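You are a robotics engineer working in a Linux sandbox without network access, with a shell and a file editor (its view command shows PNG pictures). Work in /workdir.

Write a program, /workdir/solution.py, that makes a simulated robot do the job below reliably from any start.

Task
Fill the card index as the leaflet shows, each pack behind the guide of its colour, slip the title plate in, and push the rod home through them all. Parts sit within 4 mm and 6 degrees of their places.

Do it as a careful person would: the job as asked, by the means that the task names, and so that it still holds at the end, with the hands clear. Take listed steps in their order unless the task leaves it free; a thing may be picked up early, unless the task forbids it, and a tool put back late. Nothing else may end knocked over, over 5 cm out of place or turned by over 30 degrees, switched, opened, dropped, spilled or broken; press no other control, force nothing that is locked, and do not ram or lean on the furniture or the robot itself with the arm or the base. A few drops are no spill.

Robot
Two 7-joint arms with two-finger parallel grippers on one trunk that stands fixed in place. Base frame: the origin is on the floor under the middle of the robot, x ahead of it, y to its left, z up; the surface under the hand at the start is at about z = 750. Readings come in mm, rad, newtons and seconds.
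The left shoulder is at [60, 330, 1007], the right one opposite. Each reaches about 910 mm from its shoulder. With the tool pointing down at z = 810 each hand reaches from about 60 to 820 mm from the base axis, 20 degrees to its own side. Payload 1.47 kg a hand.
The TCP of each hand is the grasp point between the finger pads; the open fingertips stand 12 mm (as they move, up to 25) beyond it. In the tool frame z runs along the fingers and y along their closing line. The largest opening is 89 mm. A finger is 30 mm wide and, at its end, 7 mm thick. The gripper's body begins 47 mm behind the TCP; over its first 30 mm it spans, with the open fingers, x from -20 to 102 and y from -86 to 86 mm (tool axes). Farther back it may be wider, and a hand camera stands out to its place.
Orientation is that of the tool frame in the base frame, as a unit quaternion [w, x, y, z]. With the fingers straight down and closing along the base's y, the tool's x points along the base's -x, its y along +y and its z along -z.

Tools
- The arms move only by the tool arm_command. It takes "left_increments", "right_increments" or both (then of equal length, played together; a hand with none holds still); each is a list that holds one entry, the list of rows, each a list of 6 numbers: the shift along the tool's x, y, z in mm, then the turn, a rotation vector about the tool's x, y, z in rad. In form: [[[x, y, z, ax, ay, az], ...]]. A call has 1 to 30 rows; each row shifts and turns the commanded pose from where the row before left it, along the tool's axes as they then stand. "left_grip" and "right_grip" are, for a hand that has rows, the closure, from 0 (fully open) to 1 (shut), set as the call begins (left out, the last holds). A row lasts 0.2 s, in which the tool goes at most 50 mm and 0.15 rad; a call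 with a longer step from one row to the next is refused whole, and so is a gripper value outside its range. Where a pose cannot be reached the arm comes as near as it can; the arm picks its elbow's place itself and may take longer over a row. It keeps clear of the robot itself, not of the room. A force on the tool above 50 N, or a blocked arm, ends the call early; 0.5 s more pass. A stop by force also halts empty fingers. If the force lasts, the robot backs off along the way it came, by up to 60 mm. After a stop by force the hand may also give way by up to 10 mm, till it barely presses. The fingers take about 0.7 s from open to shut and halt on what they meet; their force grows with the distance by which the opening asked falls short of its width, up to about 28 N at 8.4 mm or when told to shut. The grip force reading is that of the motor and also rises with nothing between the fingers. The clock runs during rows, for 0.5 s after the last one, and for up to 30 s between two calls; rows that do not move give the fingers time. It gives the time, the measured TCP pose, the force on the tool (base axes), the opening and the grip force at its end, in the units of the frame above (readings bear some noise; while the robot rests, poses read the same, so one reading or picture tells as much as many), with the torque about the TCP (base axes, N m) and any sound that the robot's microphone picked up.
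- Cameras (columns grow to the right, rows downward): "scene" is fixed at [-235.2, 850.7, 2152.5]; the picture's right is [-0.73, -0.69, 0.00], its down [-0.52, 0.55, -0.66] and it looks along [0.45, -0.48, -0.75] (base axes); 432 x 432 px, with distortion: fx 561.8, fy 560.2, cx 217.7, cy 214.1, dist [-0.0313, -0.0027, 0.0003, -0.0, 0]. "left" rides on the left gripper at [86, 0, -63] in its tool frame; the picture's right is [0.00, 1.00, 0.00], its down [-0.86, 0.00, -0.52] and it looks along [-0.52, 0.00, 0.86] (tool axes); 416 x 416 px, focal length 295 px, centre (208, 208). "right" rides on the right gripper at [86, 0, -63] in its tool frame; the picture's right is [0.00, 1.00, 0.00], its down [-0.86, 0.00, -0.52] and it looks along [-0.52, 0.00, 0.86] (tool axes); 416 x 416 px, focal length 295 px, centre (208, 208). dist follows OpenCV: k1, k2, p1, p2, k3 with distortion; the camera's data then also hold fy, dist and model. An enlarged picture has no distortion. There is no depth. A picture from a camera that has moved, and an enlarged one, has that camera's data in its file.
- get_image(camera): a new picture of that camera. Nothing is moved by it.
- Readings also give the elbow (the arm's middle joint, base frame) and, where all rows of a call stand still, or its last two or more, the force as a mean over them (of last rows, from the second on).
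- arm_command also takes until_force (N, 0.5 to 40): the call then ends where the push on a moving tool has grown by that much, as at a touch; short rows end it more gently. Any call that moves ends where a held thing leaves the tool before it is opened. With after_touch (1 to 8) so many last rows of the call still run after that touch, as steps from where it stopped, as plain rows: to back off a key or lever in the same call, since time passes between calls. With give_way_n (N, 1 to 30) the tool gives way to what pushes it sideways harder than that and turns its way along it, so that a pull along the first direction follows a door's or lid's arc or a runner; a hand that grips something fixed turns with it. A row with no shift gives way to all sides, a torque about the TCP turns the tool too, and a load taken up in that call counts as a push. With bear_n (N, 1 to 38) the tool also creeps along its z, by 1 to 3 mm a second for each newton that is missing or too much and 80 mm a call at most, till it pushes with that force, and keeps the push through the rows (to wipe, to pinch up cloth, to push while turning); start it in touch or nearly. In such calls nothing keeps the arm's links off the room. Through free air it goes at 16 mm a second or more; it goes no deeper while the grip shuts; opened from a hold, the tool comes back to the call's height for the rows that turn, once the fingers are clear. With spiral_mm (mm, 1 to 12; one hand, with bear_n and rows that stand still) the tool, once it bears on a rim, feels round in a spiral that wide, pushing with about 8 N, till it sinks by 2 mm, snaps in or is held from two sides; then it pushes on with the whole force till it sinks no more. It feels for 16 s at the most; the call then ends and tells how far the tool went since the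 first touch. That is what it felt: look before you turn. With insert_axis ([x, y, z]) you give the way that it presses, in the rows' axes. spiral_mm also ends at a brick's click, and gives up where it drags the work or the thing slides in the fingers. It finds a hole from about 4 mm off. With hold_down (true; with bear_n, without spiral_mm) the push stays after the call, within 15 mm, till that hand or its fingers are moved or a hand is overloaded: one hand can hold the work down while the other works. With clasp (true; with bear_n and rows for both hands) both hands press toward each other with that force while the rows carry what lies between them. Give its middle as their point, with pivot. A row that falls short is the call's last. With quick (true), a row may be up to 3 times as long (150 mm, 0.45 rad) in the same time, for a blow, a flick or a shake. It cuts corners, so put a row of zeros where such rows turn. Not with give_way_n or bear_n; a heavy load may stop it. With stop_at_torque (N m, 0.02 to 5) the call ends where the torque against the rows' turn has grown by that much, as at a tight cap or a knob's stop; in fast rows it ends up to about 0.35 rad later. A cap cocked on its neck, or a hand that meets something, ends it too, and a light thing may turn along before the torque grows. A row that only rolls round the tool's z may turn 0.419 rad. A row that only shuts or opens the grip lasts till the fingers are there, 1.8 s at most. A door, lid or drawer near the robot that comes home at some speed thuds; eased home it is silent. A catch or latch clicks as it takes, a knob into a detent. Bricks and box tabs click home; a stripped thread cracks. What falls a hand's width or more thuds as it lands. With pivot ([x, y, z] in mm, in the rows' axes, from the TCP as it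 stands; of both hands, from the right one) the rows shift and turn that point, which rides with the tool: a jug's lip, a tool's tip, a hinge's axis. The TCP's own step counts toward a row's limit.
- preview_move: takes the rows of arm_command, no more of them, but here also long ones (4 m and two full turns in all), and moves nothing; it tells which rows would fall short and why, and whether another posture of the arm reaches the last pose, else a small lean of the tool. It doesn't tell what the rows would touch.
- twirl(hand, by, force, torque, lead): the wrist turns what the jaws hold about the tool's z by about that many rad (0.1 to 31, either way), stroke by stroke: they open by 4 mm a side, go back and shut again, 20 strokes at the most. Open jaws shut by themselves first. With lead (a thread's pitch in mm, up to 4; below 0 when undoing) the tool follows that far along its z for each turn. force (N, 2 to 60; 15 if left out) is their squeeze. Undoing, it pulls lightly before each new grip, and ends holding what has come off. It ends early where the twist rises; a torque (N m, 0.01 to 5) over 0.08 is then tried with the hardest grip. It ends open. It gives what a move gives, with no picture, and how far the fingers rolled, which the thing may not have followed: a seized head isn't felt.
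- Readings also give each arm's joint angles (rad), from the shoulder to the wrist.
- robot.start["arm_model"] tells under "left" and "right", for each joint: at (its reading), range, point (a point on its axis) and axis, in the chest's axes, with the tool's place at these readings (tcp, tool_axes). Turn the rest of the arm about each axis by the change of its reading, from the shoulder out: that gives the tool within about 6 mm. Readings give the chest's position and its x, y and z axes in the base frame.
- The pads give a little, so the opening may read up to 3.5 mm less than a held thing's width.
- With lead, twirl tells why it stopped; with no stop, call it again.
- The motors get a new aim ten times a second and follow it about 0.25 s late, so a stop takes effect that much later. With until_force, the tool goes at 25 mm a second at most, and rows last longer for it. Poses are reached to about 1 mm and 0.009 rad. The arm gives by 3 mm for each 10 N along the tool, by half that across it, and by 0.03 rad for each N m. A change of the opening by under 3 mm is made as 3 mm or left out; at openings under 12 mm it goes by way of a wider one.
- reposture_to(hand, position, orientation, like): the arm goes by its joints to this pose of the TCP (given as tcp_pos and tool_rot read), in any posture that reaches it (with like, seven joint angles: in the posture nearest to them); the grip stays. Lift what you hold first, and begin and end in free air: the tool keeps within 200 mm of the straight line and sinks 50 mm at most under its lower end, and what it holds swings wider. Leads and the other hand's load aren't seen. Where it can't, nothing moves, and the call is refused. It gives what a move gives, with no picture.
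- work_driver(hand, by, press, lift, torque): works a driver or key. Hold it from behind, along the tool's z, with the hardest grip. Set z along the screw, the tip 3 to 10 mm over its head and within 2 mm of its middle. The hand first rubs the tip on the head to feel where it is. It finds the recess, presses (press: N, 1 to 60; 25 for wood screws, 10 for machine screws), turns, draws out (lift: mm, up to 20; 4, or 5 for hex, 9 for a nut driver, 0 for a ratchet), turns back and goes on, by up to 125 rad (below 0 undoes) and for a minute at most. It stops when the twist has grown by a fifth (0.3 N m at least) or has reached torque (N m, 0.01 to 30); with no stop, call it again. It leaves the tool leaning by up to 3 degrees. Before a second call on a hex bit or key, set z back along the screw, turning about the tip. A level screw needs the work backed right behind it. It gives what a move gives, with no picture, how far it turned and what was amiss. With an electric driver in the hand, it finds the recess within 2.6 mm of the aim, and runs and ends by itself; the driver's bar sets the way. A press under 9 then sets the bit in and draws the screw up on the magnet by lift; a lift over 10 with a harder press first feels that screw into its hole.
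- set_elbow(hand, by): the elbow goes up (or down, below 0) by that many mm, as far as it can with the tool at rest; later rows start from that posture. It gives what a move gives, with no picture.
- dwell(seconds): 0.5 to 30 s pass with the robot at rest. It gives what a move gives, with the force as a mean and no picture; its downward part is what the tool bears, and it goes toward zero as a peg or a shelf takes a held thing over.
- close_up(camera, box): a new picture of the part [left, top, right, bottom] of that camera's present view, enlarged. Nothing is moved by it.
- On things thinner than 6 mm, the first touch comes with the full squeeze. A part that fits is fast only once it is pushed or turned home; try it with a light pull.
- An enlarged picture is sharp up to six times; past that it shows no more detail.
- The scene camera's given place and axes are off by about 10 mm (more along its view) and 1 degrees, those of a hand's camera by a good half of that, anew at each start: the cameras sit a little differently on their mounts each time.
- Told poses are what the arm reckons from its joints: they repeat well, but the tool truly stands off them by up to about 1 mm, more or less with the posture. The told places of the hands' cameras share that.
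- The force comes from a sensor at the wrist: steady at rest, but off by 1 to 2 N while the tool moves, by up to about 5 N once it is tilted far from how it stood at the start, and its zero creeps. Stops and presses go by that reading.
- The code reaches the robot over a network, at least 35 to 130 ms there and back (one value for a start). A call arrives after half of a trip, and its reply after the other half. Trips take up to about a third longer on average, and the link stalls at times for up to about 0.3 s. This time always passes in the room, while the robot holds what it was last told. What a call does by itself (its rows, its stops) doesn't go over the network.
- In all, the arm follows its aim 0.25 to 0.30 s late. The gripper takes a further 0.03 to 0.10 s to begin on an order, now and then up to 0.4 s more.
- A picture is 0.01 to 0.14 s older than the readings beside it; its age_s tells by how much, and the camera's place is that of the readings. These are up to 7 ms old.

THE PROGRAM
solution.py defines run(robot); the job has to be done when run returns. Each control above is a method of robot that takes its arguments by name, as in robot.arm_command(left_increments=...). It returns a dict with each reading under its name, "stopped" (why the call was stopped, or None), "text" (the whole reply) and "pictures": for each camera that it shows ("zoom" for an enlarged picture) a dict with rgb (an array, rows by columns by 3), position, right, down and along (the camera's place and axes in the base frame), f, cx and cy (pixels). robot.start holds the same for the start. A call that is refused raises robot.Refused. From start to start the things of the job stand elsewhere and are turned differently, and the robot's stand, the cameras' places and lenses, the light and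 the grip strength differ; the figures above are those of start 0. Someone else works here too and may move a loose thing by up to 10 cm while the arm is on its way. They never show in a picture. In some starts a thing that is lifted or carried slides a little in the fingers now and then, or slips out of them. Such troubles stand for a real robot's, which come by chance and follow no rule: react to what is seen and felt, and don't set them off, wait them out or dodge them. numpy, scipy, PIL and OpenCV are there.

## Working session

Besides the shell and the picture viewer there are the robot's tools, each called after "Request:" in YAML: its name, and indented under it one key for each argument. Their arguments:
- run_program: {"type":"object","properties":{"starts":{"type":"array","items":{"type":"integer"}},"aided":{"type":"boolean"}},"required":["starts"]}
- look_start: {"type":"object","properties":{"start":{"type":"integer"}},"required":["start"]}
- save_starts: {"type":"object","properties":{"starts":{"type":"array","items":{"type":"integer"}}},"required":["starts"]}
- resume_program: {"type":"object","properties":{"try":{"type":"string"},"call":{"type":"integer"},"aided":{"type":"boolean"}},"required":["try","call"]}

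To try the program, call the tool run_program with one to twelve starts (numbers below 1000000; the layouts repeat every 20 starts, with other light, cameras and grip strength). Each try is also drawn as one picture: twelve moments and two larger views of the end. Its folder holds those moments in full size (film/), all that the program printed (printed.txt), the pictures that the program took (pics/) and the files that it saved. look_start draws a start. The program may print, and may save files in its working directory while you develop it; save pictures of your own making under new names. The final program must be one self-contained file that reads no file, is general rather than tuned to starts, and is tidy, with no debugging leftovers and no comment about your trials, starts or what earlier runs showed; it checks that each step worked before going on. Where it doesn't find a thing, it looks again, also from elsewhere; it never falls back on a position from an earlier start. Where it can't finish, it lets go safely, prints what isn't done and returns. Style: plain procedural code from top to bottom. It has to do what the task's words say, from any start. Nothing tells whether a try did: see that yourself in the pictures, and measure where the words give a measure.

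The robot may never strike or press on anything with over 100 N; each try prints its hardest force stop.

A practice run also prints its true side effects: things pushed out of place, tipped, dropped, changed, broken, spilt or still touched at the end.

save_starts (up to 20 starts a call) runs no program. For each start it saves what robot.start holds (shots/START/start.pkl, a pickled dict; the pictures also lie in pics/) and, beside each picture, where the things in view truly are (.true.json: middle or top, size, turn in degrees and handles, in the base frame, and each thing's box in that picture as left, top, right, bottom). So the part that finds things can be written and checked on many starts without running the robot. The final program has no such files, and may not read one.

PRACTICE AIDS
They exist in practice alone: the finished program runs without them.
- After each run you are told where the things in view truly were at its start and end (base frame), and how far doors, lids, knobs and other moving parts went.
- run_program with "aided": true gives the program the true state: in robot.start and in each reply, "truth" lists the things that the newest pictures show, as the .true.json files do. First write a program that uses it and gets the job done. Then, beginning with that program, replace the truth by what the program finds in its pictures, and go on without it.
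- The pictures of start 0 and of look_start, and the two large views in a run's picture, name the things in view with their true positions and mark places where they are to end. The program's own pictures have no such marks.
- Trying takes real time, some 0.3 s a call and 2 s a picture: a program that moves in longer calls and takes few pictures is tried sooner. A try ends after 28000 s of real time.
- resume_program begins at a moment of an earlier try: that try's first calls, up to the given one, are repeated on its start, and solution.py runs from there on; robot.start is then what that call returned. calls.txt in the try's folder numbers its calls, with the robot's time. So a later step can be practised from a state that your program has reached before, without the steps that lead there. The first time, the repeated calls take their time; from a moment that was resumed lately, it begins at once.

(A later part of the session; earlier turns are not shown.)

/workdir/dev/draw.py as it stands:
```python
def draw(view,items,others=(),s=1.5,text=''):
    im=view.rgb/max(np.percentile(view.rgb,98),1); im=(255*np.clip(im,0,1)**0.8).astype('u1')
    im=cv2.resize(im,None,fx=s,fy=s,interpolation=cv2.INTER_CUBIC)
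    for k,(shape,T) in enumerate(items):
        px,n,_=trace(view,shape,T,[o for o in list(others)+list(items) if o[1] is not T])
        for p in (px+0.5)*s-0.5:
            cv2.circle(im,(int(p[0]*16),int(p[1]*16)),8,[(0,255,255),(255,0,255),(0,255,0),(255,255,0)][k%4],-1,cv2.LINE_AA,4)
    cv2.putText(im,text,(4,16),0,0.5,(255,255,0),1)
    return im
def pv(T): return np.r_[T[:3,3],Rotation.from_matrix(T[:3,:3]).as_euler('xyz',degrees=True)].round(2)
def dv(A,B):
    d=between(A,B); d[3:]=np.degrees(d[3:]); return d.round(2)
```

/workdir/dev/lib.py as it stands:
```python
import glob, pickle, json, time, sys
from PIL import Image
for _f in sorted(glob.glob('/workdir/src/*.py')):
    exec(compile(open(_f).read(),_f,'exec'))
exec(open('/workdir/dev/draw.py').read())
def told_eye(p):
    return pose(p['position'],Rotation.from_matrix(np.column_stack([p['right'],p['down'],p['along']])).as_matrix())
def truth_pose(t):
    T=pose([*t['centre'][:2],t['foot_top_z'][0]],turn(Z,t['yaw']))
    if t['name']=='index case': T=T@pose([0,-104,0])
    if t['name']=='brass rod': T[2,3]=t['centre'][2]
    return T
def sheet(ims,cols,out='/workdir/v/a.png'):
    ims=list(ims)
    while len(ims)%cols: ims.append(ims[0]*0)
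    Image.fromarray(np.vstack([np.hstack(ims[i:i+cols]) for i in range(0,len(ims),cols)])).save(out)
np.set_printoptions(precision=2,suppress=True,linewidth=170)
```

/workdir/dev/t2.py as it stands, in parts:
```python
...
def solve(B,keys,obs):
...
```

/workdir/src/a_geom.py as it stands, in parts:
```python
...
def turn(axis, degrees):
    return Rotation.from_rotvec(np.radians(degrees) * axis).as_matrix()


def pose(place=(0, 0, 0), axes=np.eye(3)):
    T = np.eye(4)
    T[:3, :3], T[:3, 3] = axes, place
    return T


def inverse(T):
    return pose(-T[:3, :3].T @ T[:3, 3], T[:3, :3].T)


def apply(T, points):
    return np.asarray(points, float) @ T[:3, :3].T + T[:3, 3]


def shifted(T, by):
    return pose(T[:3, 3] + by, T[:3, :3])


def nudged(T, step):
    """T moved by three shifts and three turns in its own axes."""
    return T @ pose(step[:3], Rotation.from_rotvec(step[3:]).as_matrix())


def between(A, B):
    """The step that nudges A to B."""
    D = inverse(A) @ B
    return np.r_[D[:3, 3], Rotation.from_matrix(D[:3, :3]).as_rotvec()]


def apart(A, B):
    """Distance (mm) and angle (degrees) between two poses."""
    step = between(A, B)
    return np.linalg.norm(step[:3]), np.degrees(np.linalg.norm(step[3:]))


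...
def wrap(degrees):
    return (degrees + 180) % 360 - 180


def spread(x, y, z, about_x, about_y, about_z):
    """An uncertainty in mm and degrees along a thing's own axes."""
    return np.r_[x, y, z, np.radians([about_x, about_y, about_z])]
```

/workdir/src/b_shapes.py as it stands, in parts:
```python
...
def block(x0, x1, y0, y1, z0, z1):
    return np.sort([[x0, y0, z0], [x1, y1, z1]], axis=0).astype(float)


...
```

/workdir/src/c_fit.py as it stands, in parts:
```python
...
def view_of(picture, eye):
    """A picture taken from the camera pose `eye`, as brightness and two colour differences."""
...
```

View /workdir/v/a.png

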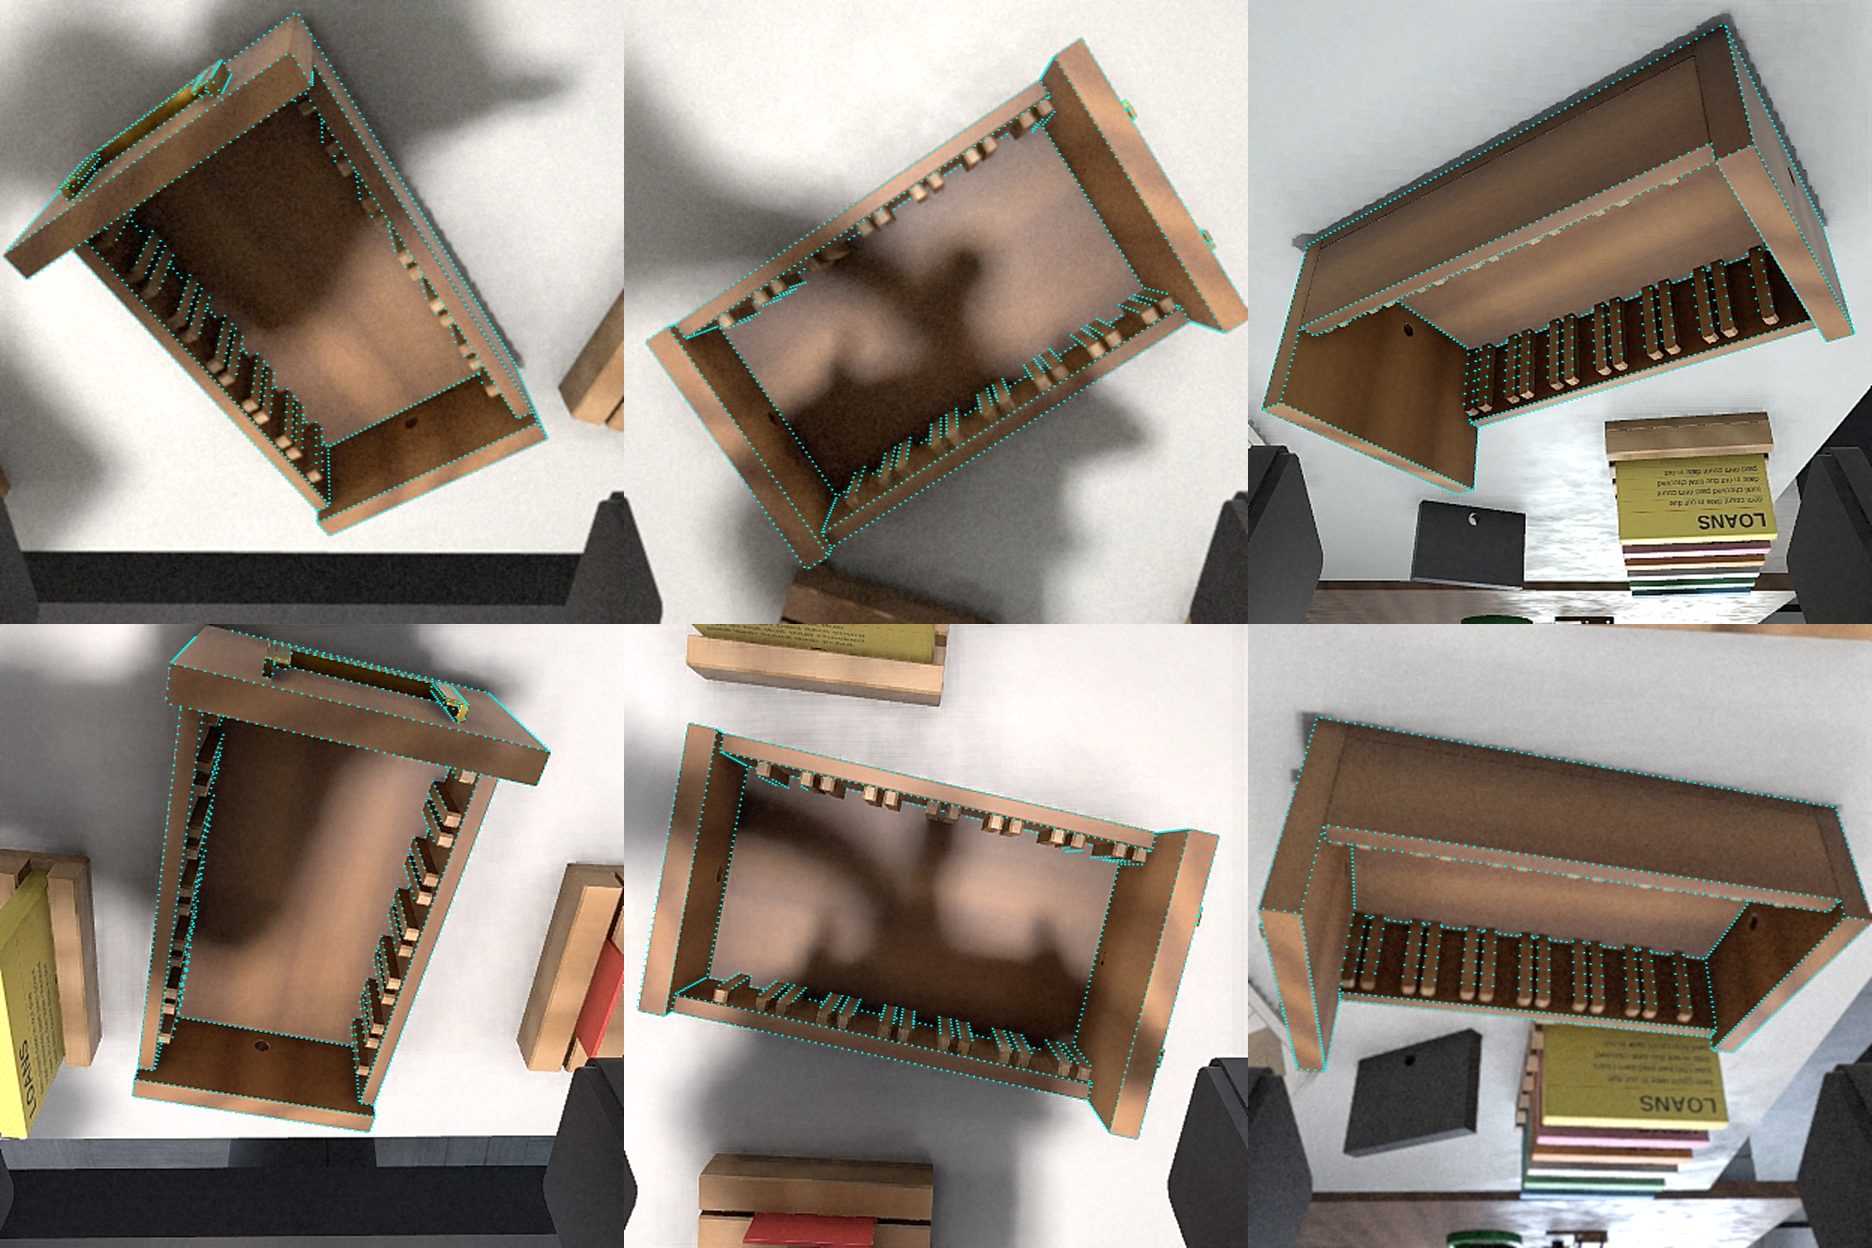

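```bash
cd /workdir && cat > dev/t4.py <<'E'
exec(open('/workdir/dev/lib.py').read())
MOUNT=pose([86.1,0,-63],Rotation.from_matrix(np.array([[0,1,0],[-0.856,0,-0.517],[-0.517,0,0.856]]).T).as_matrix())
W=spread(0.5,0.5,0.5,0.15,0.15,0.15)
for run in ('011_start6','011_start3'):
    D=pickle.load(open(f'/tmp/{run}.pkl','rb'))
    c=truth_pose([t for t in D[0]['truth'] if t['name']=='index case'][0])
    for h in ('left','right'):
        E=[d for d in D if d['h']==h]
        seen=[inverse(told_eye(d['full']))@d['full_T'] for d in E]
        for mode in ('told','tcp'):
            eyes=[told_eye(d['full']) if mode=='told' else pose(*d['tool'])@MOUNT for d in E]
            def res(x):
                C=nudged(c,np.r_[x[6:8],x[9],0,0,x[8]])@pose([0,107,40])
                return np.concatenate([between(C,nudged(e,x[:6])@s@pose([0,107,40]))/W for e,s in zip(eyes,seen)])
            s=least_squares(res,np.zeros(10),loss='soft_l1',x_scale=[1,1,1,.003,.003,.003,1,1,.003,1])
            r=s.fun.reshape(-1,6)*[.5,.5,.5,.15,.15,.15]
            print(run,h,mode,'mount',s.x[:3],np.degrees(s.x[3:6]),'case',s.x[6:8],np.degrees(s.x[8]).round(2),s.x[9].round(2),'rms',r.std(0))
        print(np.array([dv(told_eye(d['full']),pose(*d['tool'])@MOUNT) for d in E]).std(0))
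E
python3 dev/t4.py; python3 - <<'E'
import pickle
st=pickle.load(open('/workdir/shots/0/start.pkl','rb')); print(st.keys()); print(st['arm_model']['left']['range'], st['arm_model']['right']['range']); print(st['pictures']['left'].keys())
import numpy as np
for s in range(20):
    st=pickle.load(open(f'/workdir/shots/{s}/start.pkl','rb')); print(s,st['left_tcp_pos'],st['right_tcp_pos'],st['chest position'],st['chest axes'][0],st['left_tool_rot'],st['right_joint angles'])
E
```

```text
011_start6 left told mount [ 1.9  -2.98 -0.3 ] [-0.03 -0.31 -0.28] case [-0.83  1.  ] -0.32 1.31 rms [0.14 0.18 0.31 0.13 0.09 0.06]
011_start6 left tcp mount [ 2.19 -3.15 -0.1 ] [-0.04 -0.33 -0.23] case [-1.22 -0.13] -0.42 -0.49 rms [0.13 0.12 0.28 0.12 0.1  0.08]
[0.72 0.67 0.42 0.04 0.05 0.05]
011_start6 right told mount [  0.14   0.62 -16.94] [ 0.45  0.34 -0.21] case [-2.63 -0.21] -0.42 -0.39 rms [0.17 0.13 0.31 0.18 0.18 0.11]
011_start6 right tcp mount [  0.08   0.72 -15.35] [ 0.45  0.36 -0.23] case [-1.57  0.07] -0.47 -0.05 rms [0.18 0.29 0.28 0.19 0.17 0.14]
[0.95 0.74 0.42 0.04 0.04 0.04]
011_start3 left told mount [5.7  3.73 2.06] [-0.64  0.32  0.41] case [ 0.08 -1.34] 0.09 0.59 rms [0.14 0.11 0.47 0.21 0.19 0.07]
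011_start3 left tcp mount [4.92 3.75 2.28] [-0.62  0.47  0.22] case [-0.05 -0.06] 0.32 -1.14 rms [0.18 0.22 0.32 0.22 0.18 0.1 ]
[0.75 0.78 0.38 0.1  0.12 0.05]
011_start3 right told mount [  1.56   2.46 -11.26] [0.04 0.17 0.59] case [1.55 1.22] -0.01 3.88 rms [0.26 0.15 0.5  0.18 0.2  0.07]
011_start3 right tcp mount [  0.74   2.2  -11.49] [-0.02  0.3   0.34] case [2.27 0.67] 0.28 3.96 rms [0.21 0.21 0.27 0.15 0.24 0.07]
[0.85 0.81 0.44 0.12 0.1  0.08]
dict_keys(['stopped', 'text', 'time_s', 'left_tcp_pos', 'left_tool_rot', 'left_ft_force', 'left_moment', 'left_grip_width', 'left_gripper_force', 'left_joint angles', 'left_elbow', 'right_tcp_pos', 'right_tool_rot', 'right_ft_force', 'right_moment', 'right_grip_width', 'right_gripper_force', 'right_joint angles', 'right_elbow', 'chest position', 'chest axes', 'pictures', 'arm_model'])
[[-3.05433, 3.05433], [-2.02458, 2.05949], [-3.05433, 3.05433], [-0.05236, 3.15905], [-3.05433, 3.05433], [-1.65806, 3.10669], [-3.05433, 3.05433]] [[-3.05433, 3.05433], [-2.02458, 2.05949], [-3.05433, 3.05433], [-0.05236, 3.15905], [-3.05433, 3.05433], [-1.65806, 3.10669], [-3.05433, 3.05433]]
dict_keys(['position', 'right', 'down', 'along', 'f', 'cx', 'cy', 'age_s', 'rgb'])
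0 [439.9, 143.9, 1039.6] [410.9, -213.1, 1022.2] [-0.1, 0.0, 1007.0] [1.0, 0.0004, 0.0] [0.001, 0.0, 1.0, 0.0] [1.372, -0.604, -0.834, 2.225, -0.443, 1.37, -2.414]
1 [439.2, 145.4, 1052.8] [397.9, -237.1, 1076.6] [0.0, -0.0, 1007.0] [1.0, 0.0004, 0.0] [0.0, 0.0, 1.0, 0.0] [1.337, -0.679, -0.75, 2.124, -0.443, 1.552, -2.424]
2 [436.2, 155.0, 1033.0] [365.5, -140.2, 1107.4] [0.1, -0.0, 1006.9] [1.0, 0.0004, 0.0] [0.0, 0.0, 1.0, 0.0] [1.005, -0.419, -0.344, 2.019, -0.14, 1.524, -2.447]
3 [388.6, 47.0, 1082.2] [554.1, -351.7, 1028.8] [-0.1, -0.1, 1006.9] [1.0, 0.0, 0.0] [0.0, -0.001, 1.0, -0.001] [1.794, -0.616, -1.482, 1.763, -0.613, 1.464, -2.735]
4 [378.3, 101.6, 1092.0] [451.0, -325.6, 1049.7] [0.0, 0.1, 1006.9] [1.0, 0.0004, 0.0] [0.0, -0.001, 1.0, 0.001] [1.105, -0.52, -0.869, 2.091, -0.393, 1.419, -2.775]
5 [444.5, 129.7, 1018.6] [380.5, -263.7, 1078.6] [-0.1, 0.2, 1007.1] [1.0, 0.0004, 0.0] [0.0, -0.001, 1.0, 0.0] [1.283, -0.777, -0.71, 2.169, -0.475, 1.606, -2.428]
6 [381.9, 86.8, 1106.0] [379.8, -264.2, 1081.3] [0.2, -0.0, 1007.0] [1.0, 0.0004, 0.0] [0.0, -0.001, 1.0, 0.0] [1.285, -0.778, -0.707, 2.162, -0.475, 1.614, -2.428]
7 [500.2, 363.5, 1024.5] [493.7, -90.3, 1090.0] [-0.1, 0.1, 1007.2] [1.0, 0.0004, 0.0] [0.0, 0.0, 1.0, 0.0] [0.187, 0.065, 0.332, 1.616, -0.021, 1.463, -2.616]
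8 [431.3, 167.5, 1016.8] [434.0, -160.5, 1008.6] [-0.1, 0.1, 1007.1] [1.0, 0.0004, 0.0] [0.0, 0.0, 1.0, 0.0] [1.449, -0.379, -0.895, 2.145, -0.309, 1.255, -2.454]
9 [408.6, 217.2, 1090.9] [359.8, -154.6, 1090.9] [-0.0, 0.1, 1006.9] [1.0, 0.0004, 0.0] [0.0, 0.0, 1.0, 0.0] [1.012, -0.48, -0.365, 2.107, -0.166, 1.489, -2.443]
10 [438.4, 149.2, 1034.4] [412.8, -208.8, 1093.9] [0.1, 0.0, 1007.0] [1.0, 0.0004, 0.0] [0.001, -0.001, 1.0, -0.001] [1.389, -0.562, -0.775, 2.014, -0.384, 1.55, -2.436]
11 [425.4, 181.1, 1048.7] [355.2, -165.5, 1105.7] [0.1, 0.1, 1006.9] [1.0, 0.0, 0.0] [0.0, 0.001, 1.0, 0.0] [1.045, -0.517, -0.389, 2.082, -0.188, 1.541, -2.433]
12 [449.6, 108.7, 1055.9] [252.4, -552.0, 1078.9] [-0.2, -0.1, 1007.1] [1.0, 0.0004, 0.0] [0.0, 0.0, 1.0, 0.0] [-0.915, -0.628, 0.04, 2.276, 0.024, 1.494, 2.258]
13 [356.3, 163.0, 1094.1] [375.8, -111.4, 1068.8] [-0.1, 0.0, 1006.9] [1.0, 0.0004, 0.0] [0.0, -0.001, 1.0, 0.0] [0.981, -0.34, -0.312, 2.073, -0.105, 1.395, -2.436]
14 [372.2, 121.3, 1093.9] [418.2, -198.0, 1022.1] [-0.0, -0.1, 1006.9] [1.0, 0.0004, 0.0] [0.0, -0.001, 1.0, 0.0] [1.4, -0.541, -0.85, 2.192, -0.41, 1.347, -2.419]
15 [369.5, 129.5, 1097.1] [371.0, -127.0, 1087.7] [0.0, -0.1, 1007.1] [1.0, 0.0004, 0.0] [0.0, 0.0, 1.0, 0.0] [1.051, -0.394, -0.375, 2.053, -0.143, 1.457, -2.424]
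16 [442.9, 131.9, 1014.2] [408.3, -216.8, 1049.0] [-0.1, 0.0, 1006.9] [1.0, 0.0004, 0.0] [-0.001, 0.0, 1.0, 0.0] [1.37, -0.614, -0.801, 2.161, -0.431, 1.45, -2.416]
17 [433.3, 162.8, 1070.5] [278.7, -526.4, 1108.0] [-0.1, -0.1, 1007.0] [1.0, 0.0004, 0.0] [0.0, 0.0, 1.0, 0.0] [-0.798, -0.611, 0.044, 2.18, 0.024, 1.571, 2.382]
18 [405.9, 222.6, 1027.4] [435.8, -155.4, 1012.0] [0.2, 0.2, 1007.0] [1.0, 0.0004, 0.0] [-0.001, -0.001, 1.0, 0.0] [1.452, -0.358, -0.894, 2.124, -0.29, 1.26, -2.461]
19 [382.2, 86.8, 1061.4] [415.3, -270.4, 1087.1] [0.0, 0.1, 1006.9] [1.0, 0.0004, 0.0] [0.001, 0.0, 1.0, -0.002] [1.524, -0.822, -0.867, 2.04, -0.599, 1.686, -2.374]
```

```bash
cd /workdir && cat > src/d_arms.py <<'E'


# ---------------------------------------------------------------- the arms

TABLE = 750.0
STILL = [0.0] * 6
MOUNT = pose((86.1, 0, -63), turn(Y, -31.13) @ turn(Z, 90))
LEFT = SimpleNamespace(name='left', side=1)
RIGHT = SimpleNamespace(name='right', side=-1)


class Trouble(Exception):
    """A step that did not work."""


def connect(robot):
    chest = pose(robot.start['chest position'], np.array(robot.start['chest axes']).T)
    for arm, other in ((LEFT, RIGHT), (RIGHT, LEFT)):
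        model = robot.start['arm_model'][arm.name]
        axes = np.array(model['axis']) @ chest[:3, :3].T
        arm.robot, arm.other, arm.mount = robot, other, MOUNT
        arm.zero, arm.range = np.array(model['at']), np.array(model['range'])
        arm.points = apply(chest, model['point'])
        arm.axes = axes / np.linalg.norm(axes, axis=1, keepdims=True)
        arm.tool_at_zero = chest @ pose(model['tcp'], np.array(model['tool_axes']).T)
    read(robot.start)


def read(reply):
    """Notes a reply's readings and tells why its call was stopped, if it was."""
    for arm in (LEFT, RIGHT):
        if arm.name + '_tcp_pos' in reply:
            axes = Rotation.from_quat(reply[arm.name + '_tool_rot'], scalar_first=True).as_matrix()
            arm.tool = pose(reply[arm.name + '_tcp_pos'], axes)
            arm.force = np.array(reply[arm.name + '_ft_force'], float)
            arm.opening = reply[arm.name + '_grip_width']
            arm.joints = np.array(reply[arm.name + '_joint angles'])
    return reply['stopped']


def pointing(heading, lean=0.0):
    """Tool axes with the camera facing this way; a lean tips the fingers toward where it faces."""
    return turn(Z, heading) @ turn(Y, 180 - lean)


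def posture(arm, goal):
    """Joint angles that reach the goal with the elbow upright over the arm's line, or None."""
    joints, free = np.array([0.5, 0, 0, 1.5, 0, 1.3, 0]), [0, 1, 3, 4, 5, 6]
    for _ in range(60):
        T, points, axes = np.eye(4), [], []
        turns = Rotation.from_rotvec(arm.axes * (joints - arm.zero)[:, None]).as_matrix()
        for point, axis, R in zip(arm.points, arm.axes, turns):
            points.append(apply(T, point))
            axes.append(T[:3, :3] @ axis)
            T = T @ pose(point - R @ point, R)
        T = T @ arm.tool_at_zero
        miss = np.r_[(goal - T)[:3, 3] / 300, Rotation.from_matrix(goal[:3, :3] @ T[:3, :3].T).as_rotvec()]
        if abs(miss).max() < 1e-3:
            return joints if abs(joints[6]) < arm.range[6, 1] - 0.1 else None
        gains = np.c_[np.cross(axes, T[:3, 3] - np.array(points)) / 300, axes][free].T
        step = gains.T @ np.linalg.solve(gains @ gains.T + 1e-3 * np.eye(6), miss)
        joints[free] += step * min(1, 0.4 / abs(step).max())
        joints[6] = np.radians(wrap(np.degrees(joints[6])))
        joints[:6] = np.clip(joints[:6], arm.range[:6, 0] + 0.05, arm.range[:6, 1] - 0.05)
    return None


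def rows_between(start, goal, pace):
    """Rows for a straight move, at `pace` mm a row with turns to match."""
    rotation = between(start, goal)[3:]
    shift = (goal - start)[:3, 3]
    count = int(max(np.linalg.norm(shift) / pace, np.linalg.norm(rotation) / min(0.14, pace / 200))) + 1
    axes = start[:3, :3] @ Rotation.from_rotvec(np.outer(np.arange(count), rotation / count)).as_matrix()
    return [np.r_[R.T @ shift / count, rotation / count].tolist() for R in axes]


def play(arm, rows, **options):
    for first in range(0, len(rows), 30):
        stopped = read(arm.robot.arm_command(**{arm.name + '_increments': [rows[first:first + 30]]}, **options))
        if stopped:
            return stopped
    return None


def glide(arm, *goals, pace=40, **options):
    """Moves straight through the goals; tells why it stopped short, if it did."""
    rows = [row for start, goal in zip((arm.tool, *goals), goals) for row in rows_between(start, goal, pace)]
    return play(arm, rows + [STILL], **options)


def move(arm, *goals, pace=40):
    """A move through free air."""
    stopped = glide(arm, *goals, pace=pace)
    if stopped or apart(arm.tool, goals[-1])[0] > 8:
        raise Trouble(f'the {arm.name} hand did not get there ({stopped or "out of reach"})')


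def settle(arm, goal, tip=(0, 0, 0)):
    """Small moves till the point `tip` of the tool stands true."""
    for _ in range(5):
        if np.linalg.norm(apply(arm.tool, tip) - apply(goal, tip)) < 0.4 and apart(arm.tool, goal)[1] < 0.3:
            return
        move(arm, goal, pace=15)


def swing(arm, goal):
    """A wide move by the joints, between two places high over the table."""
    joints = posture(arm, goal)
    if joints is None:
        raise Trouble(f'out of the {arm.name} arm\'s reach')
    quaternion = Rotation.from_matrix(goal[:3, :3]).as_quat(scalar_first=True)
    stopped = read(arm.robot.reposture_to(hand=arm.name, position=goal[:3, 3].tolist(),
                                          orientation=quaternion.tolist(), like=joints.tolist()))
    if stopped:
        raise Trouble(f'the {arm.name} arm was stopped ({stopped})')


def set_jaws(arm, opening):
    play(arm, [STILL] * 2, **{arm.name + '_grip': float(np.clip(1 - (opening + 1) / 90, 0, 1)) if opening else 1.0})


def hand_shape(arm, whole):
    gap = max(arm.opening, 0) / 2
    tip = 25 - 13 * (gap / 44.5) ** 2
    fingers = [block(-17, 17, side * gap, side * (gap + 15), -47, tip + 2) for side in (1, -1)]
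    return SimpleNamespace(blocks=np.array(fingers + [block(-40, 105, -60, 60, -250, -47)] * whole))


def look(arm, at=None):
    """A picture from this hand: the whole view, or enlarged to just hold the points `at`."""
    read(arm.robot.dwell(seconds=0.5))
    eye = arm.tool @ arm.mount
    lens = arm.robot.start['pictures'][arm.name]
    size = len(lens['rgb'])
    side = size
    if at is not None:
        local = apply(inverse(eye), at)
        pixels = np.clip(lens['f'] * local[:, :2] / np.maximum(local[:, 2:], 1) + (lens['cx'], lens['cy']), 0, size)
        side = np.clip(np.ptp(pixels, axis=0).max() + 30, size / 4, size)
    if side > 0.9 * size:
        picture = arm.robot.get_image(camera=arm.name)['pictures'][arm.name]
    else:
        corner = np.clip((pixels.min(0) + pixels.max(0) - side) / 2, 0, size - side)
        box = np.r_[corner, corner + side].round().tolist()
        picture = arm.robot.close_up(camera=arm.name, box=box)['pictures']['zoom']
    view = view_of(picture, eye)
    view.hands = [(hand_shape(arm, False), arm.tool), (hand_shape(arm.other, True), arm.other.tool)]
    return view
E
cat > dev/hooks.py <<'E'


# ---- dev hooks
import pickle, time
from PIL import Image
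np.set_printoptions(precision=2,suppress=True,linewidth=200)
def truth_pose(t):
    T=pose([*t['centre'][:2],t['foot_top_z'][0]],turn(Z,t['yaw']))
    if t['name']=='index case': T=T@pose([0,-104,0])
    if t['name']=='brass rod': T[2,3]=t['centre'][2]
    return T
LOG=open('log.txt','w')
def log(*a): print(*a,file=LOG,flush=True)
E
cat > dev/collect.py <<'E'
def run(robot):
    connect(robot); data=[]
    for arm in (RIGHT,LEFT):
        swing(arm,pose([430,400*arm.side,1120],pointing(180,-31)))
    for arm in (RIGHT,LEFT):
        for x,y,z in ((480,370,1120),(480,110,1120)):
            move(arm,pose([x,y*arm.side,z],pointing(180,-31)))
            v=look(arm); p=robot.get_image(camera=arm.name)
            data.append(dict(hand=arm.name,pic=p['pictures'][arm.name],tool=arm.tool,opening=arm.opening,other=arm.other.tool,truth=p['truth'],q=arm.joints))
        move(arm,pose([430,400*arm.side,1120],pointing(180,-31)))
    pickle.dump(data,open('data.pkl','wb'))
E
cat > dev/mk.sh <<'E'
#!/bin/bash
cd /workdir
if [ -z "$1" ]; then cat src/*.py > solution.py; else cat src/*.py dev/hooks.py dev/draw.py "$@" > solution.py; fi
python3 -m py_compile solution.py && wc -l solution.py
E
chmod +x dev/mk.sh; dev/mk.sh dev/collect.py; python3 - <<'E'
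exec(open('/workdir/dev/lib.py').read())
print(MOUNT, pointing(0), pointing(30,20))
from scipy.spatial.transform import Rotation as Rot
print(Rot.from_euler('z',30,degrees=True).as_matrix()@Rot.from_euler('y',-20,degrees=True).as_matrix()@np.diag([-1.,1,-1]))
E
```

```text
463 solution.py
[[  0.    -0.86  -0.52  86.1 ]
 [  1.     0.     0.     0.  ]
 [  0.    -0.52   0.86 -63.  ]
 [  0.     0.     0.     1.  ]] [[-1.  0.  0.]
 [ 0.  1.  0.]
 [-0.  0. -1.]] [[-0.81 -0.5   0.3 ]
 [-0.47  0.87  0.17]
 [-0.34  0.   -0.94]]
[[-0.81 -0.5   0.3 ]
 [-0.47  0.87  0.17]
 [-0.34  0.   -0.94]]
```

Request:
run_program:
  starts: [20,21]
  aided: true

```text
start 20: the program ran to its end; ended at 24 s after 20 calls; force stops 0; side effects: none; picture: runs/012_start20/film.png
truly, at the start (base frame, mm): index case middle [610.0, 67.0, 794.0], turned 104.0 degrees; index pack middle [492.0, 299.0, 795.0], turned -2.0 degrees; tab guide middle [558.0, -321.0, 805.0], turned 17.0 degrees; index pack middle [487.0, 191.0, 795.0], turned -2.0 degrees; tab guide middle [529.0, -230.0, 805.0], turned 17.0 degrees; index pack middle [494.0, 371.0, 795.0], turned -2.0 degrees; tab guide middle [568.0, -352.0, 805.0], turned 17.0 degrees; index pack middle [489.0, 227.0, 795.0], turned -2.0 degrees; tab guide middle [520.0, -199.0, 805.0], turned 17.0 degrees; index pack middle [493.0, 335.0, 795.0], turned -2.0 degrees; tab guide middle [549.0, -291.0, 805.0], turned 17.0 degrees; index pack middle [490.0, 263.0, 795.0], turned -2.0 degrees; tab guide middle [539.0, -260.0, 805.0], turned 17.0 degrees; back stop middle [662.0, 247.0, 785.0], turned -39.0 degrees; title plate middle [510.0, -169.0, 778.0], turned 17.0 degrees; brass rod middle [752.0, -264.0, 770.0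], turned -21.0 degrees
truly, at the end (base frame, mm): index case middle [610.0, 67.0, 794.0], turned 104.0 degrees; index pack middle [492.0, 299.0, 795.0], turned -2.0 degrees; tab guide middle [558.0, -321.0, 805.0], turned 17.0 degrees; index pack middle [487.0, 191.0, 795.0], turned -2.0 degrees; tab guide middle [529.0, -230.0, 805.0], turned 17.0 degrees; index pack middle [494.0, 371.0, 795.0], turned -2.0 degrees; tab guide middle [568.0, -352.0, 805.0], turned 17.0 degrees; index pack middle [489.0, 227.0, 795.0], turned -2.0 degrees; tab guide middle [520.0, -199.0, 805.0], turned 17.0 degrees; index pack middle [493.0, 335.0, 795.0], turned -2.0 degrees; tab guide middle [549.0, -291.0, 805.0], turned 17.0 degrees; index pack middle [490.0, 263.0, 795.0], turned -2.0 degrees; tab guide middle [539.0, -260.0, 805.0], turned 17.0 degrees; back stop middle [662.0, 247.0, 785.0], turned -39.0 degrees; title plate middle [510.0, -169.0, 778.0], turned 17.0 degrees; brass rod middle [752.0, -264.0, 770.0], turned -21.0 degrees

start 21: the program ran to its end; ended at 23 s after 20 calls; force stops 0; side effects: none; picture: runs/012_start21/film.png
truly, at the start (base frame, mm): index case middle [645.0, -36.0, 794.0], turned -167.0 degrees; index pack middle [560.0, 269.0, 795.0], turned 2.0 degrees; tab guide middle [474.0, -383.0, 805.0], turned -10.0 degrees; index pack middle [563.0, 161.0, 795.0], turned 2.0 degrees; tab guide middle [491.0, -288.0, 805.0], turned -10.0 degrees; index pack middle [558.0, 341.0, 795.0], turned 2.0 degrees; tab guide middle [469.0, -415.0, 805.0], turned -10.0 degrees; index pack middle [562.0, 197.0, 795.0], turned 2.0 degrees; tab guide middle [497.0, -257.0, 805.0], turned -10.0 degrees; index pack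 middle [559.0, 305.0, 795.0], turned 2.0 degrees; tab guide middle [480.0, -352.0, 805.0], turned -10.0 degrees; index pack middle [561.0, 233.0, 795.0], turned 2.0 degrees; tab guide middle [485.0, -320.0, 805.0], turned -10.0 degrees; back stop middle [698.0, 215.0, 785.0], turned -30.0 degrees; title plate middle [502.0, -225.0, 778.0], turned -10.0 degrees; brass rod middle [705.0, -320.0, 770.0], turned 18.0 degrees
truly, at the end (base frame, mm): index case middle [645.0, -36.0, 794.0], turned -167.0 degrees; index pack middle [560.0, 269.0, 795.0], turned 2.0 degrees; tab guide middle [474.0, -383.0, 805.0], turned -10.0 degrees; index pack middle [563.0, 161.0, 795.0], turned 2.0 degrees; tab guide middle [491.0, -288.0, 805.0], turned -10.0 degrees; index pack middle [558.0, 341.0, 795.0], turned 2.0 degrees; tab guide middle [469.0, -415.0, 805.0], turned -10.0 degrees; index pack middle [562.0, 197.0, 795.0], turned 2.0 degrees; tab guide middle [497.0, -257.0, 805.0], turned -10.0 degrees; index pack middle [559.0, 305.0, 795.0], turned 2.0 degrees; tab guide middle [480.0, -352.0, 805.0], turned -10.0 degrees; index pack middle [561.0, 233.0, 795.0], turned 2.0 degrees; tab guide middle [485.0, -320.0, 805.0], turned -10.0 degrees; back stop middle [698.0, 215.0, 785.0], turned -30.0 degrees; title plate middle [502.0, -225.0, 778.0], turned -10.0 degrees; brass rod middle [705.0, -320.0, 770.0], turned 18.0 degrees
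```

```bash
cd /workdir && cat > dev/t5.py <<'E'
exec(open('/workdir/dev/lib.py').read())
ims=[]
for r in sys.argv[1:]:
    D=pickle.load(open(r+'/data.pkl','rb'))
    for d in D:
        v=view_of(d['pic'],d['tool']@MOUNT); print(d['q'])
        ims.append(draw(v,[],s=1.1))
sheet(ims,4)
E
python3 dev/t5.py runs/012_start20 runs/012_start21
```

```text
[-0.22 -0.6   0.08  2.35  0.15  0.85 -0.21]
[-0.23 -0.49  0.67  2.16  0.09  0.88  0.41]
[-0.23 -0.6   0.08  2.35  0.17  0.86 -0.22]
[-0.22 -0.48  0.66  2.15  0.08  0.88  0.43]
[-0.21 -0.6   0.07  2.35  0.15  0.86 -0.21]
[-0.23 -0.49  0.67  2.16  0.09  0.88  0.42]
[-0.23 -0.6   0.08  2.35  0.16  0.86 -0.22]
[-0.22 -0.48  0.66  2.15  0.08  0.88  0.42]
```

View /workdir/v/a.png

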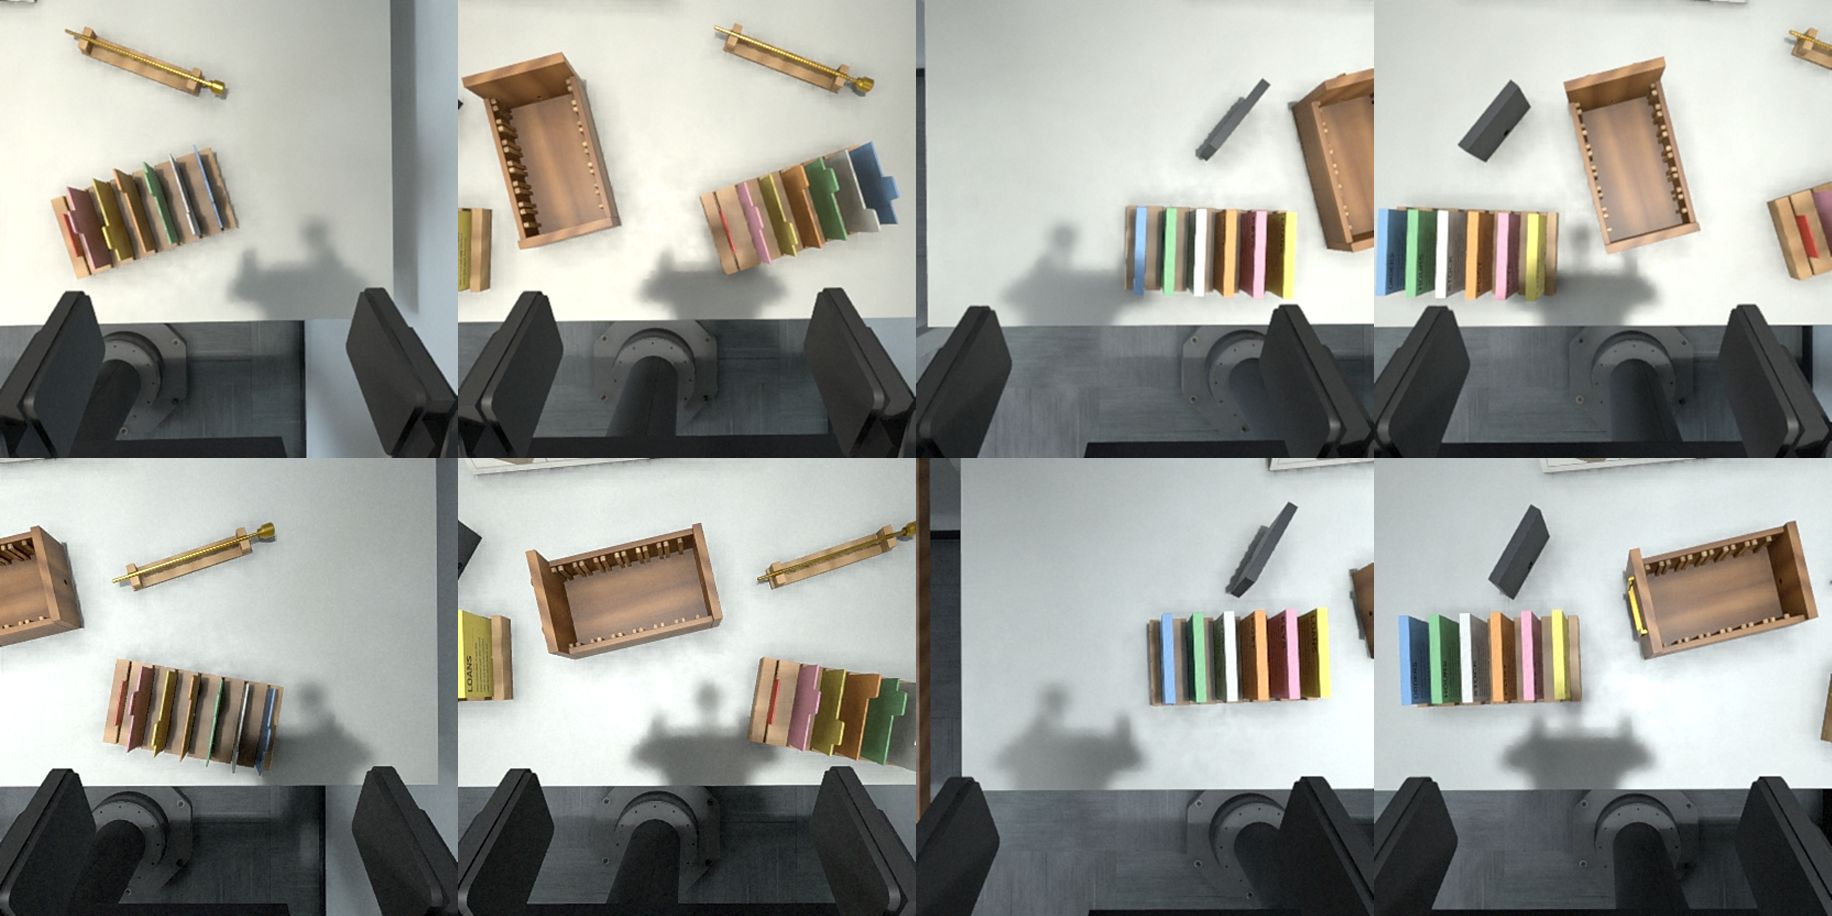

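```bash
cd /workdir && cat > dev/t6.py <<'E'
exec(open('/workdir/dev/lib.py').read())
connect(SimpleNamespace(start=pickle.load(open('/workdir/shots/0/start.pkl','rb'))))
def aimed(target,axes,d):
    T=pose(axes=axes); return shifted(T,np.array(target)-apply(T@MOUNT,(0,0,d)))
def viewer(arm,t,az,el,roll,d):
    cam=turn(Z,-arm.side*az)@turn(Y,90+el)@turn(Z,90+arm.side*roll)
    return aimed(t,cam@MOUNT[:3,:3].T,d)
for roll in (0,45,70,90,110):
  for xs in (380,480,660):
    for arm in (LEFT,):
        T=viewer(arm,(xs,0,830),38,38,roll,330)
        print(roll,xs,'tcp',T[:3,3].round(),'z',T[:3,2],'x',T[:3,0],'cam',(T@MOUNT)[:3,3].round(),posture(arm,T))
E
python3 dev/t6.py
```

```text
0 380 tcp [ 256.   97. 1005.] z [ 0.28 -0.22 -0.93] x [-0.74  0.58 -0.36] cam [ 175.  160. 1033.] [ 0.93 -0.93  0.    2.76 -0.12  0.96 -2.82]
0 480 tcp [ 356.   97. 1005.] z [ 0.28 -0.22 -0.93] x [-0.74  0.58 -0.36] cam [ 275.  160. 1033.] None
0 660 tcp [ 536.   97. 1005.] z [ 0.28 -0.22 -0.93] x [-0.74  0.58 -0.36] cam [ 455.  160. 1033.] [ 0.43 -0.06  0.    2.12  0.12  0.73  2.83]
45 380 tcp [232.  78. 995.] z [ 0.58  0.01 -0.82] x [-0.24  0.96 -0.16] cam [ 175.  160. 1033.] [ 1.38 -0.77  0.    2.71 -0.67  1.17 -2.77]
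45 480 tcp [332.  78. 995.] z [ 0.58  0.01 -0.82] x [-0.24  0.96 -0.16] cam [ 275.  160. 1033.] None
45 660 tcp [512.  78. 995.] z [ 0.58  0.01 -0.82] x [-0.24  0.96 -0.16] cam [ 455.  160. 1033.] None
70 380 tcp [219.  77. 984.] z [ 0.74  0.03 -0.67] x [0.03 1.   0.09] cam [ 175.  160. 1033.] [ 1.6  -0.69  0.    2.76 -0.88  1.3  -2.83]
70 480 tcp [319.  77. 984.] z [ 0.74  0.03 -0.67] x [0.03 1.   0.09] cam [ 275.  160. 1033.] None
70 660 tcp [499.  77. 984.] z [ 0.74  0.03 -0.67] x [0.03 1.   0.09] cam [ 455.  160. 1033.] None
90 380 tcp [211.  80. 973.] z [ 0.85 -0.01 -0.53] x [0.21 0.93 0.32] cam [ 175.  160. 1033.] [ 1.76 -0.65  0.    2.83 -1.02  1.39 -2.92]
90 480 tcp [311.  80. 973.] z [ 0.85 -0.01 -0.53] x [0.21 0.93 0.32] cam [ 275.  160. 1033.] None
90 660 tcp [491.  80. 973.] z [ 0.85 -0.01 -0.53] x [0.21 0.93 0.32] cam [ 455.  160. 1033.] None
110 380 tcp [206.  87. 961.] z [ 0.92 -0.1  -0.39] x [0.32 0.77 0.55] cam [ 175.  160. 1033.] None
110 480 tcp [306.  87. 961.] z [ 0.92 -0.1  -0.39] x [0.32 0.77 0.55] cam [ 275.  160. 1033.] None
110 660 tcp [486.  87. 961.] z [ 0.92 -0.1  -0.39] x [0.32 0.77 0.55] cam [ 455.  160. 1033.] [ 0.65 -0.2   0.    2.58 -2.14  0.6  -2.9 ]
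```

```bash
cd /workdir && sed -i 's/for roll in (0,45,70,90,110)/for roll in (-30,-45,-70,-90,-120,180)/' dev/t6.py && python3 dev/t6.py
```

```text
-30 380 tcp [ 266.  115. 1001.] z [ 0.16 -0.45 -0.88] x [-0.94  0.19 -0.27] cam [ 175.  160. 1033.] [ 0.63 -1.03  0.    2.85  0.35  0.93 -2.92]
-30 480 tcp [ 366.  115. 1001.] z [ 0.16 -0.45 -0.88] x [-0.94  0.19 -0.27] cam [ 275.  160. 1033.] None
-30 660 tcp [ 546.  115. 1001.] z [ 0.16 -0.45 -0.88] x [-0.94  0.19 -0.27] cam [ 455.  160. 1033.] [ 0.28 -0.01  0.    2.07  0.54  0.85  2.85]
-45 380 tcp [268. 124. 995.] z [ 0.13 -0.56 -0.82] x [-0.99  0.   -0.16] cam [ 175.  160. 1033.] None
-45 480 tcp [368. 124. 995.] z [ 0.13 -0.56 -0.82] x [-0.99  0.   -0.16] cam [ 275.  160. 1033.] None
-45 660 tcp [548. 124. 995.] z [ 0.13 -0.56 -0.82] x [-0.99  0.   -0.16] cam [ 455.  160. 1033.] [0.21 0.01 0.   2.08 0.73 0.9  2.88]
-70 380 tcp [267. 137. 984.] z [ 0.15 -0.73 -0.67] x [-0.96 -0.27  0.09] cam [ 175.  160. 1033.] [ 0.24 -1.19  0.    3.04  0.89  1.06 -2.95]
-70 480 tcp [367. 137. 984.] z [ 0.15 -0.73 -0.67] x [-0.96 -0.27  0.09] cam [ 275.  160. 1033.] None
-70 660 tcp [547. 137. 984.] z [ 0.15 -0.73 -0.67] x [-0.96 -0.27  0.09] cam [ 455.  160. 1033.] [0.11 0.03 0.   2.15 1.04 0.97 2.94]
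-90 380 tcp [262. 145. 973.] z [ 0.21 -0.82 -0.53] x [-0.85 -0.42  0.32] cam [ 175.  160. 1033.] None
-90 480 tcp [362. 145. 973.] z [ 0.21 -0.82 -0.53] x [-0.85 -0.42  0.32] cam [ 275.  160. 1033.] None
-90 660 tcp [542. 145. 973.] z [ 0.21 -0.82 -0.53] x [-0.85 -0.42  0.32] cam [ 455.  160. 1033.] None
-120 380 tcp [248. 148. 956.] z [ 0.38 -0.87 -0.32] x [-0.57 -0.5   0.66] cam [ 175.  160. 1033.] None
-120 480 tcp [348. 148. 956.] z [ 0.38 -0.87 -0.32] x [-0.57 -0.5   0.66] cam [ 275.  160. 1033.] None
-120 660 tcp [528. 148. 956.] z [ 0.38 -0.87 -0.32] x [-0.57 -0.5   0.66] cam [ 455.  160. 1033.] None
180 380 tcp [216. 128. 940.] z [ 0.78 -0.61 -0.12] x [ 0.09 -0.07  0.99] cam [ 175.  160. 1033.] None
180 480 tcp [316. 128. 940.] z [ 0.78 -0.61 -0.12] x [ 0.09 -0.07  0.99] cam [ 275.  160. 1033.] None
180 660 tcp [496. 128. 940.] z [ 0.78 -0.61 -0.12] x [ 0.09 -0.07  0.99] cam [ 455.  160. 1033.] [ 0.2   0.49  0.    2.72 -0.46 -1.51 -0.03]
```

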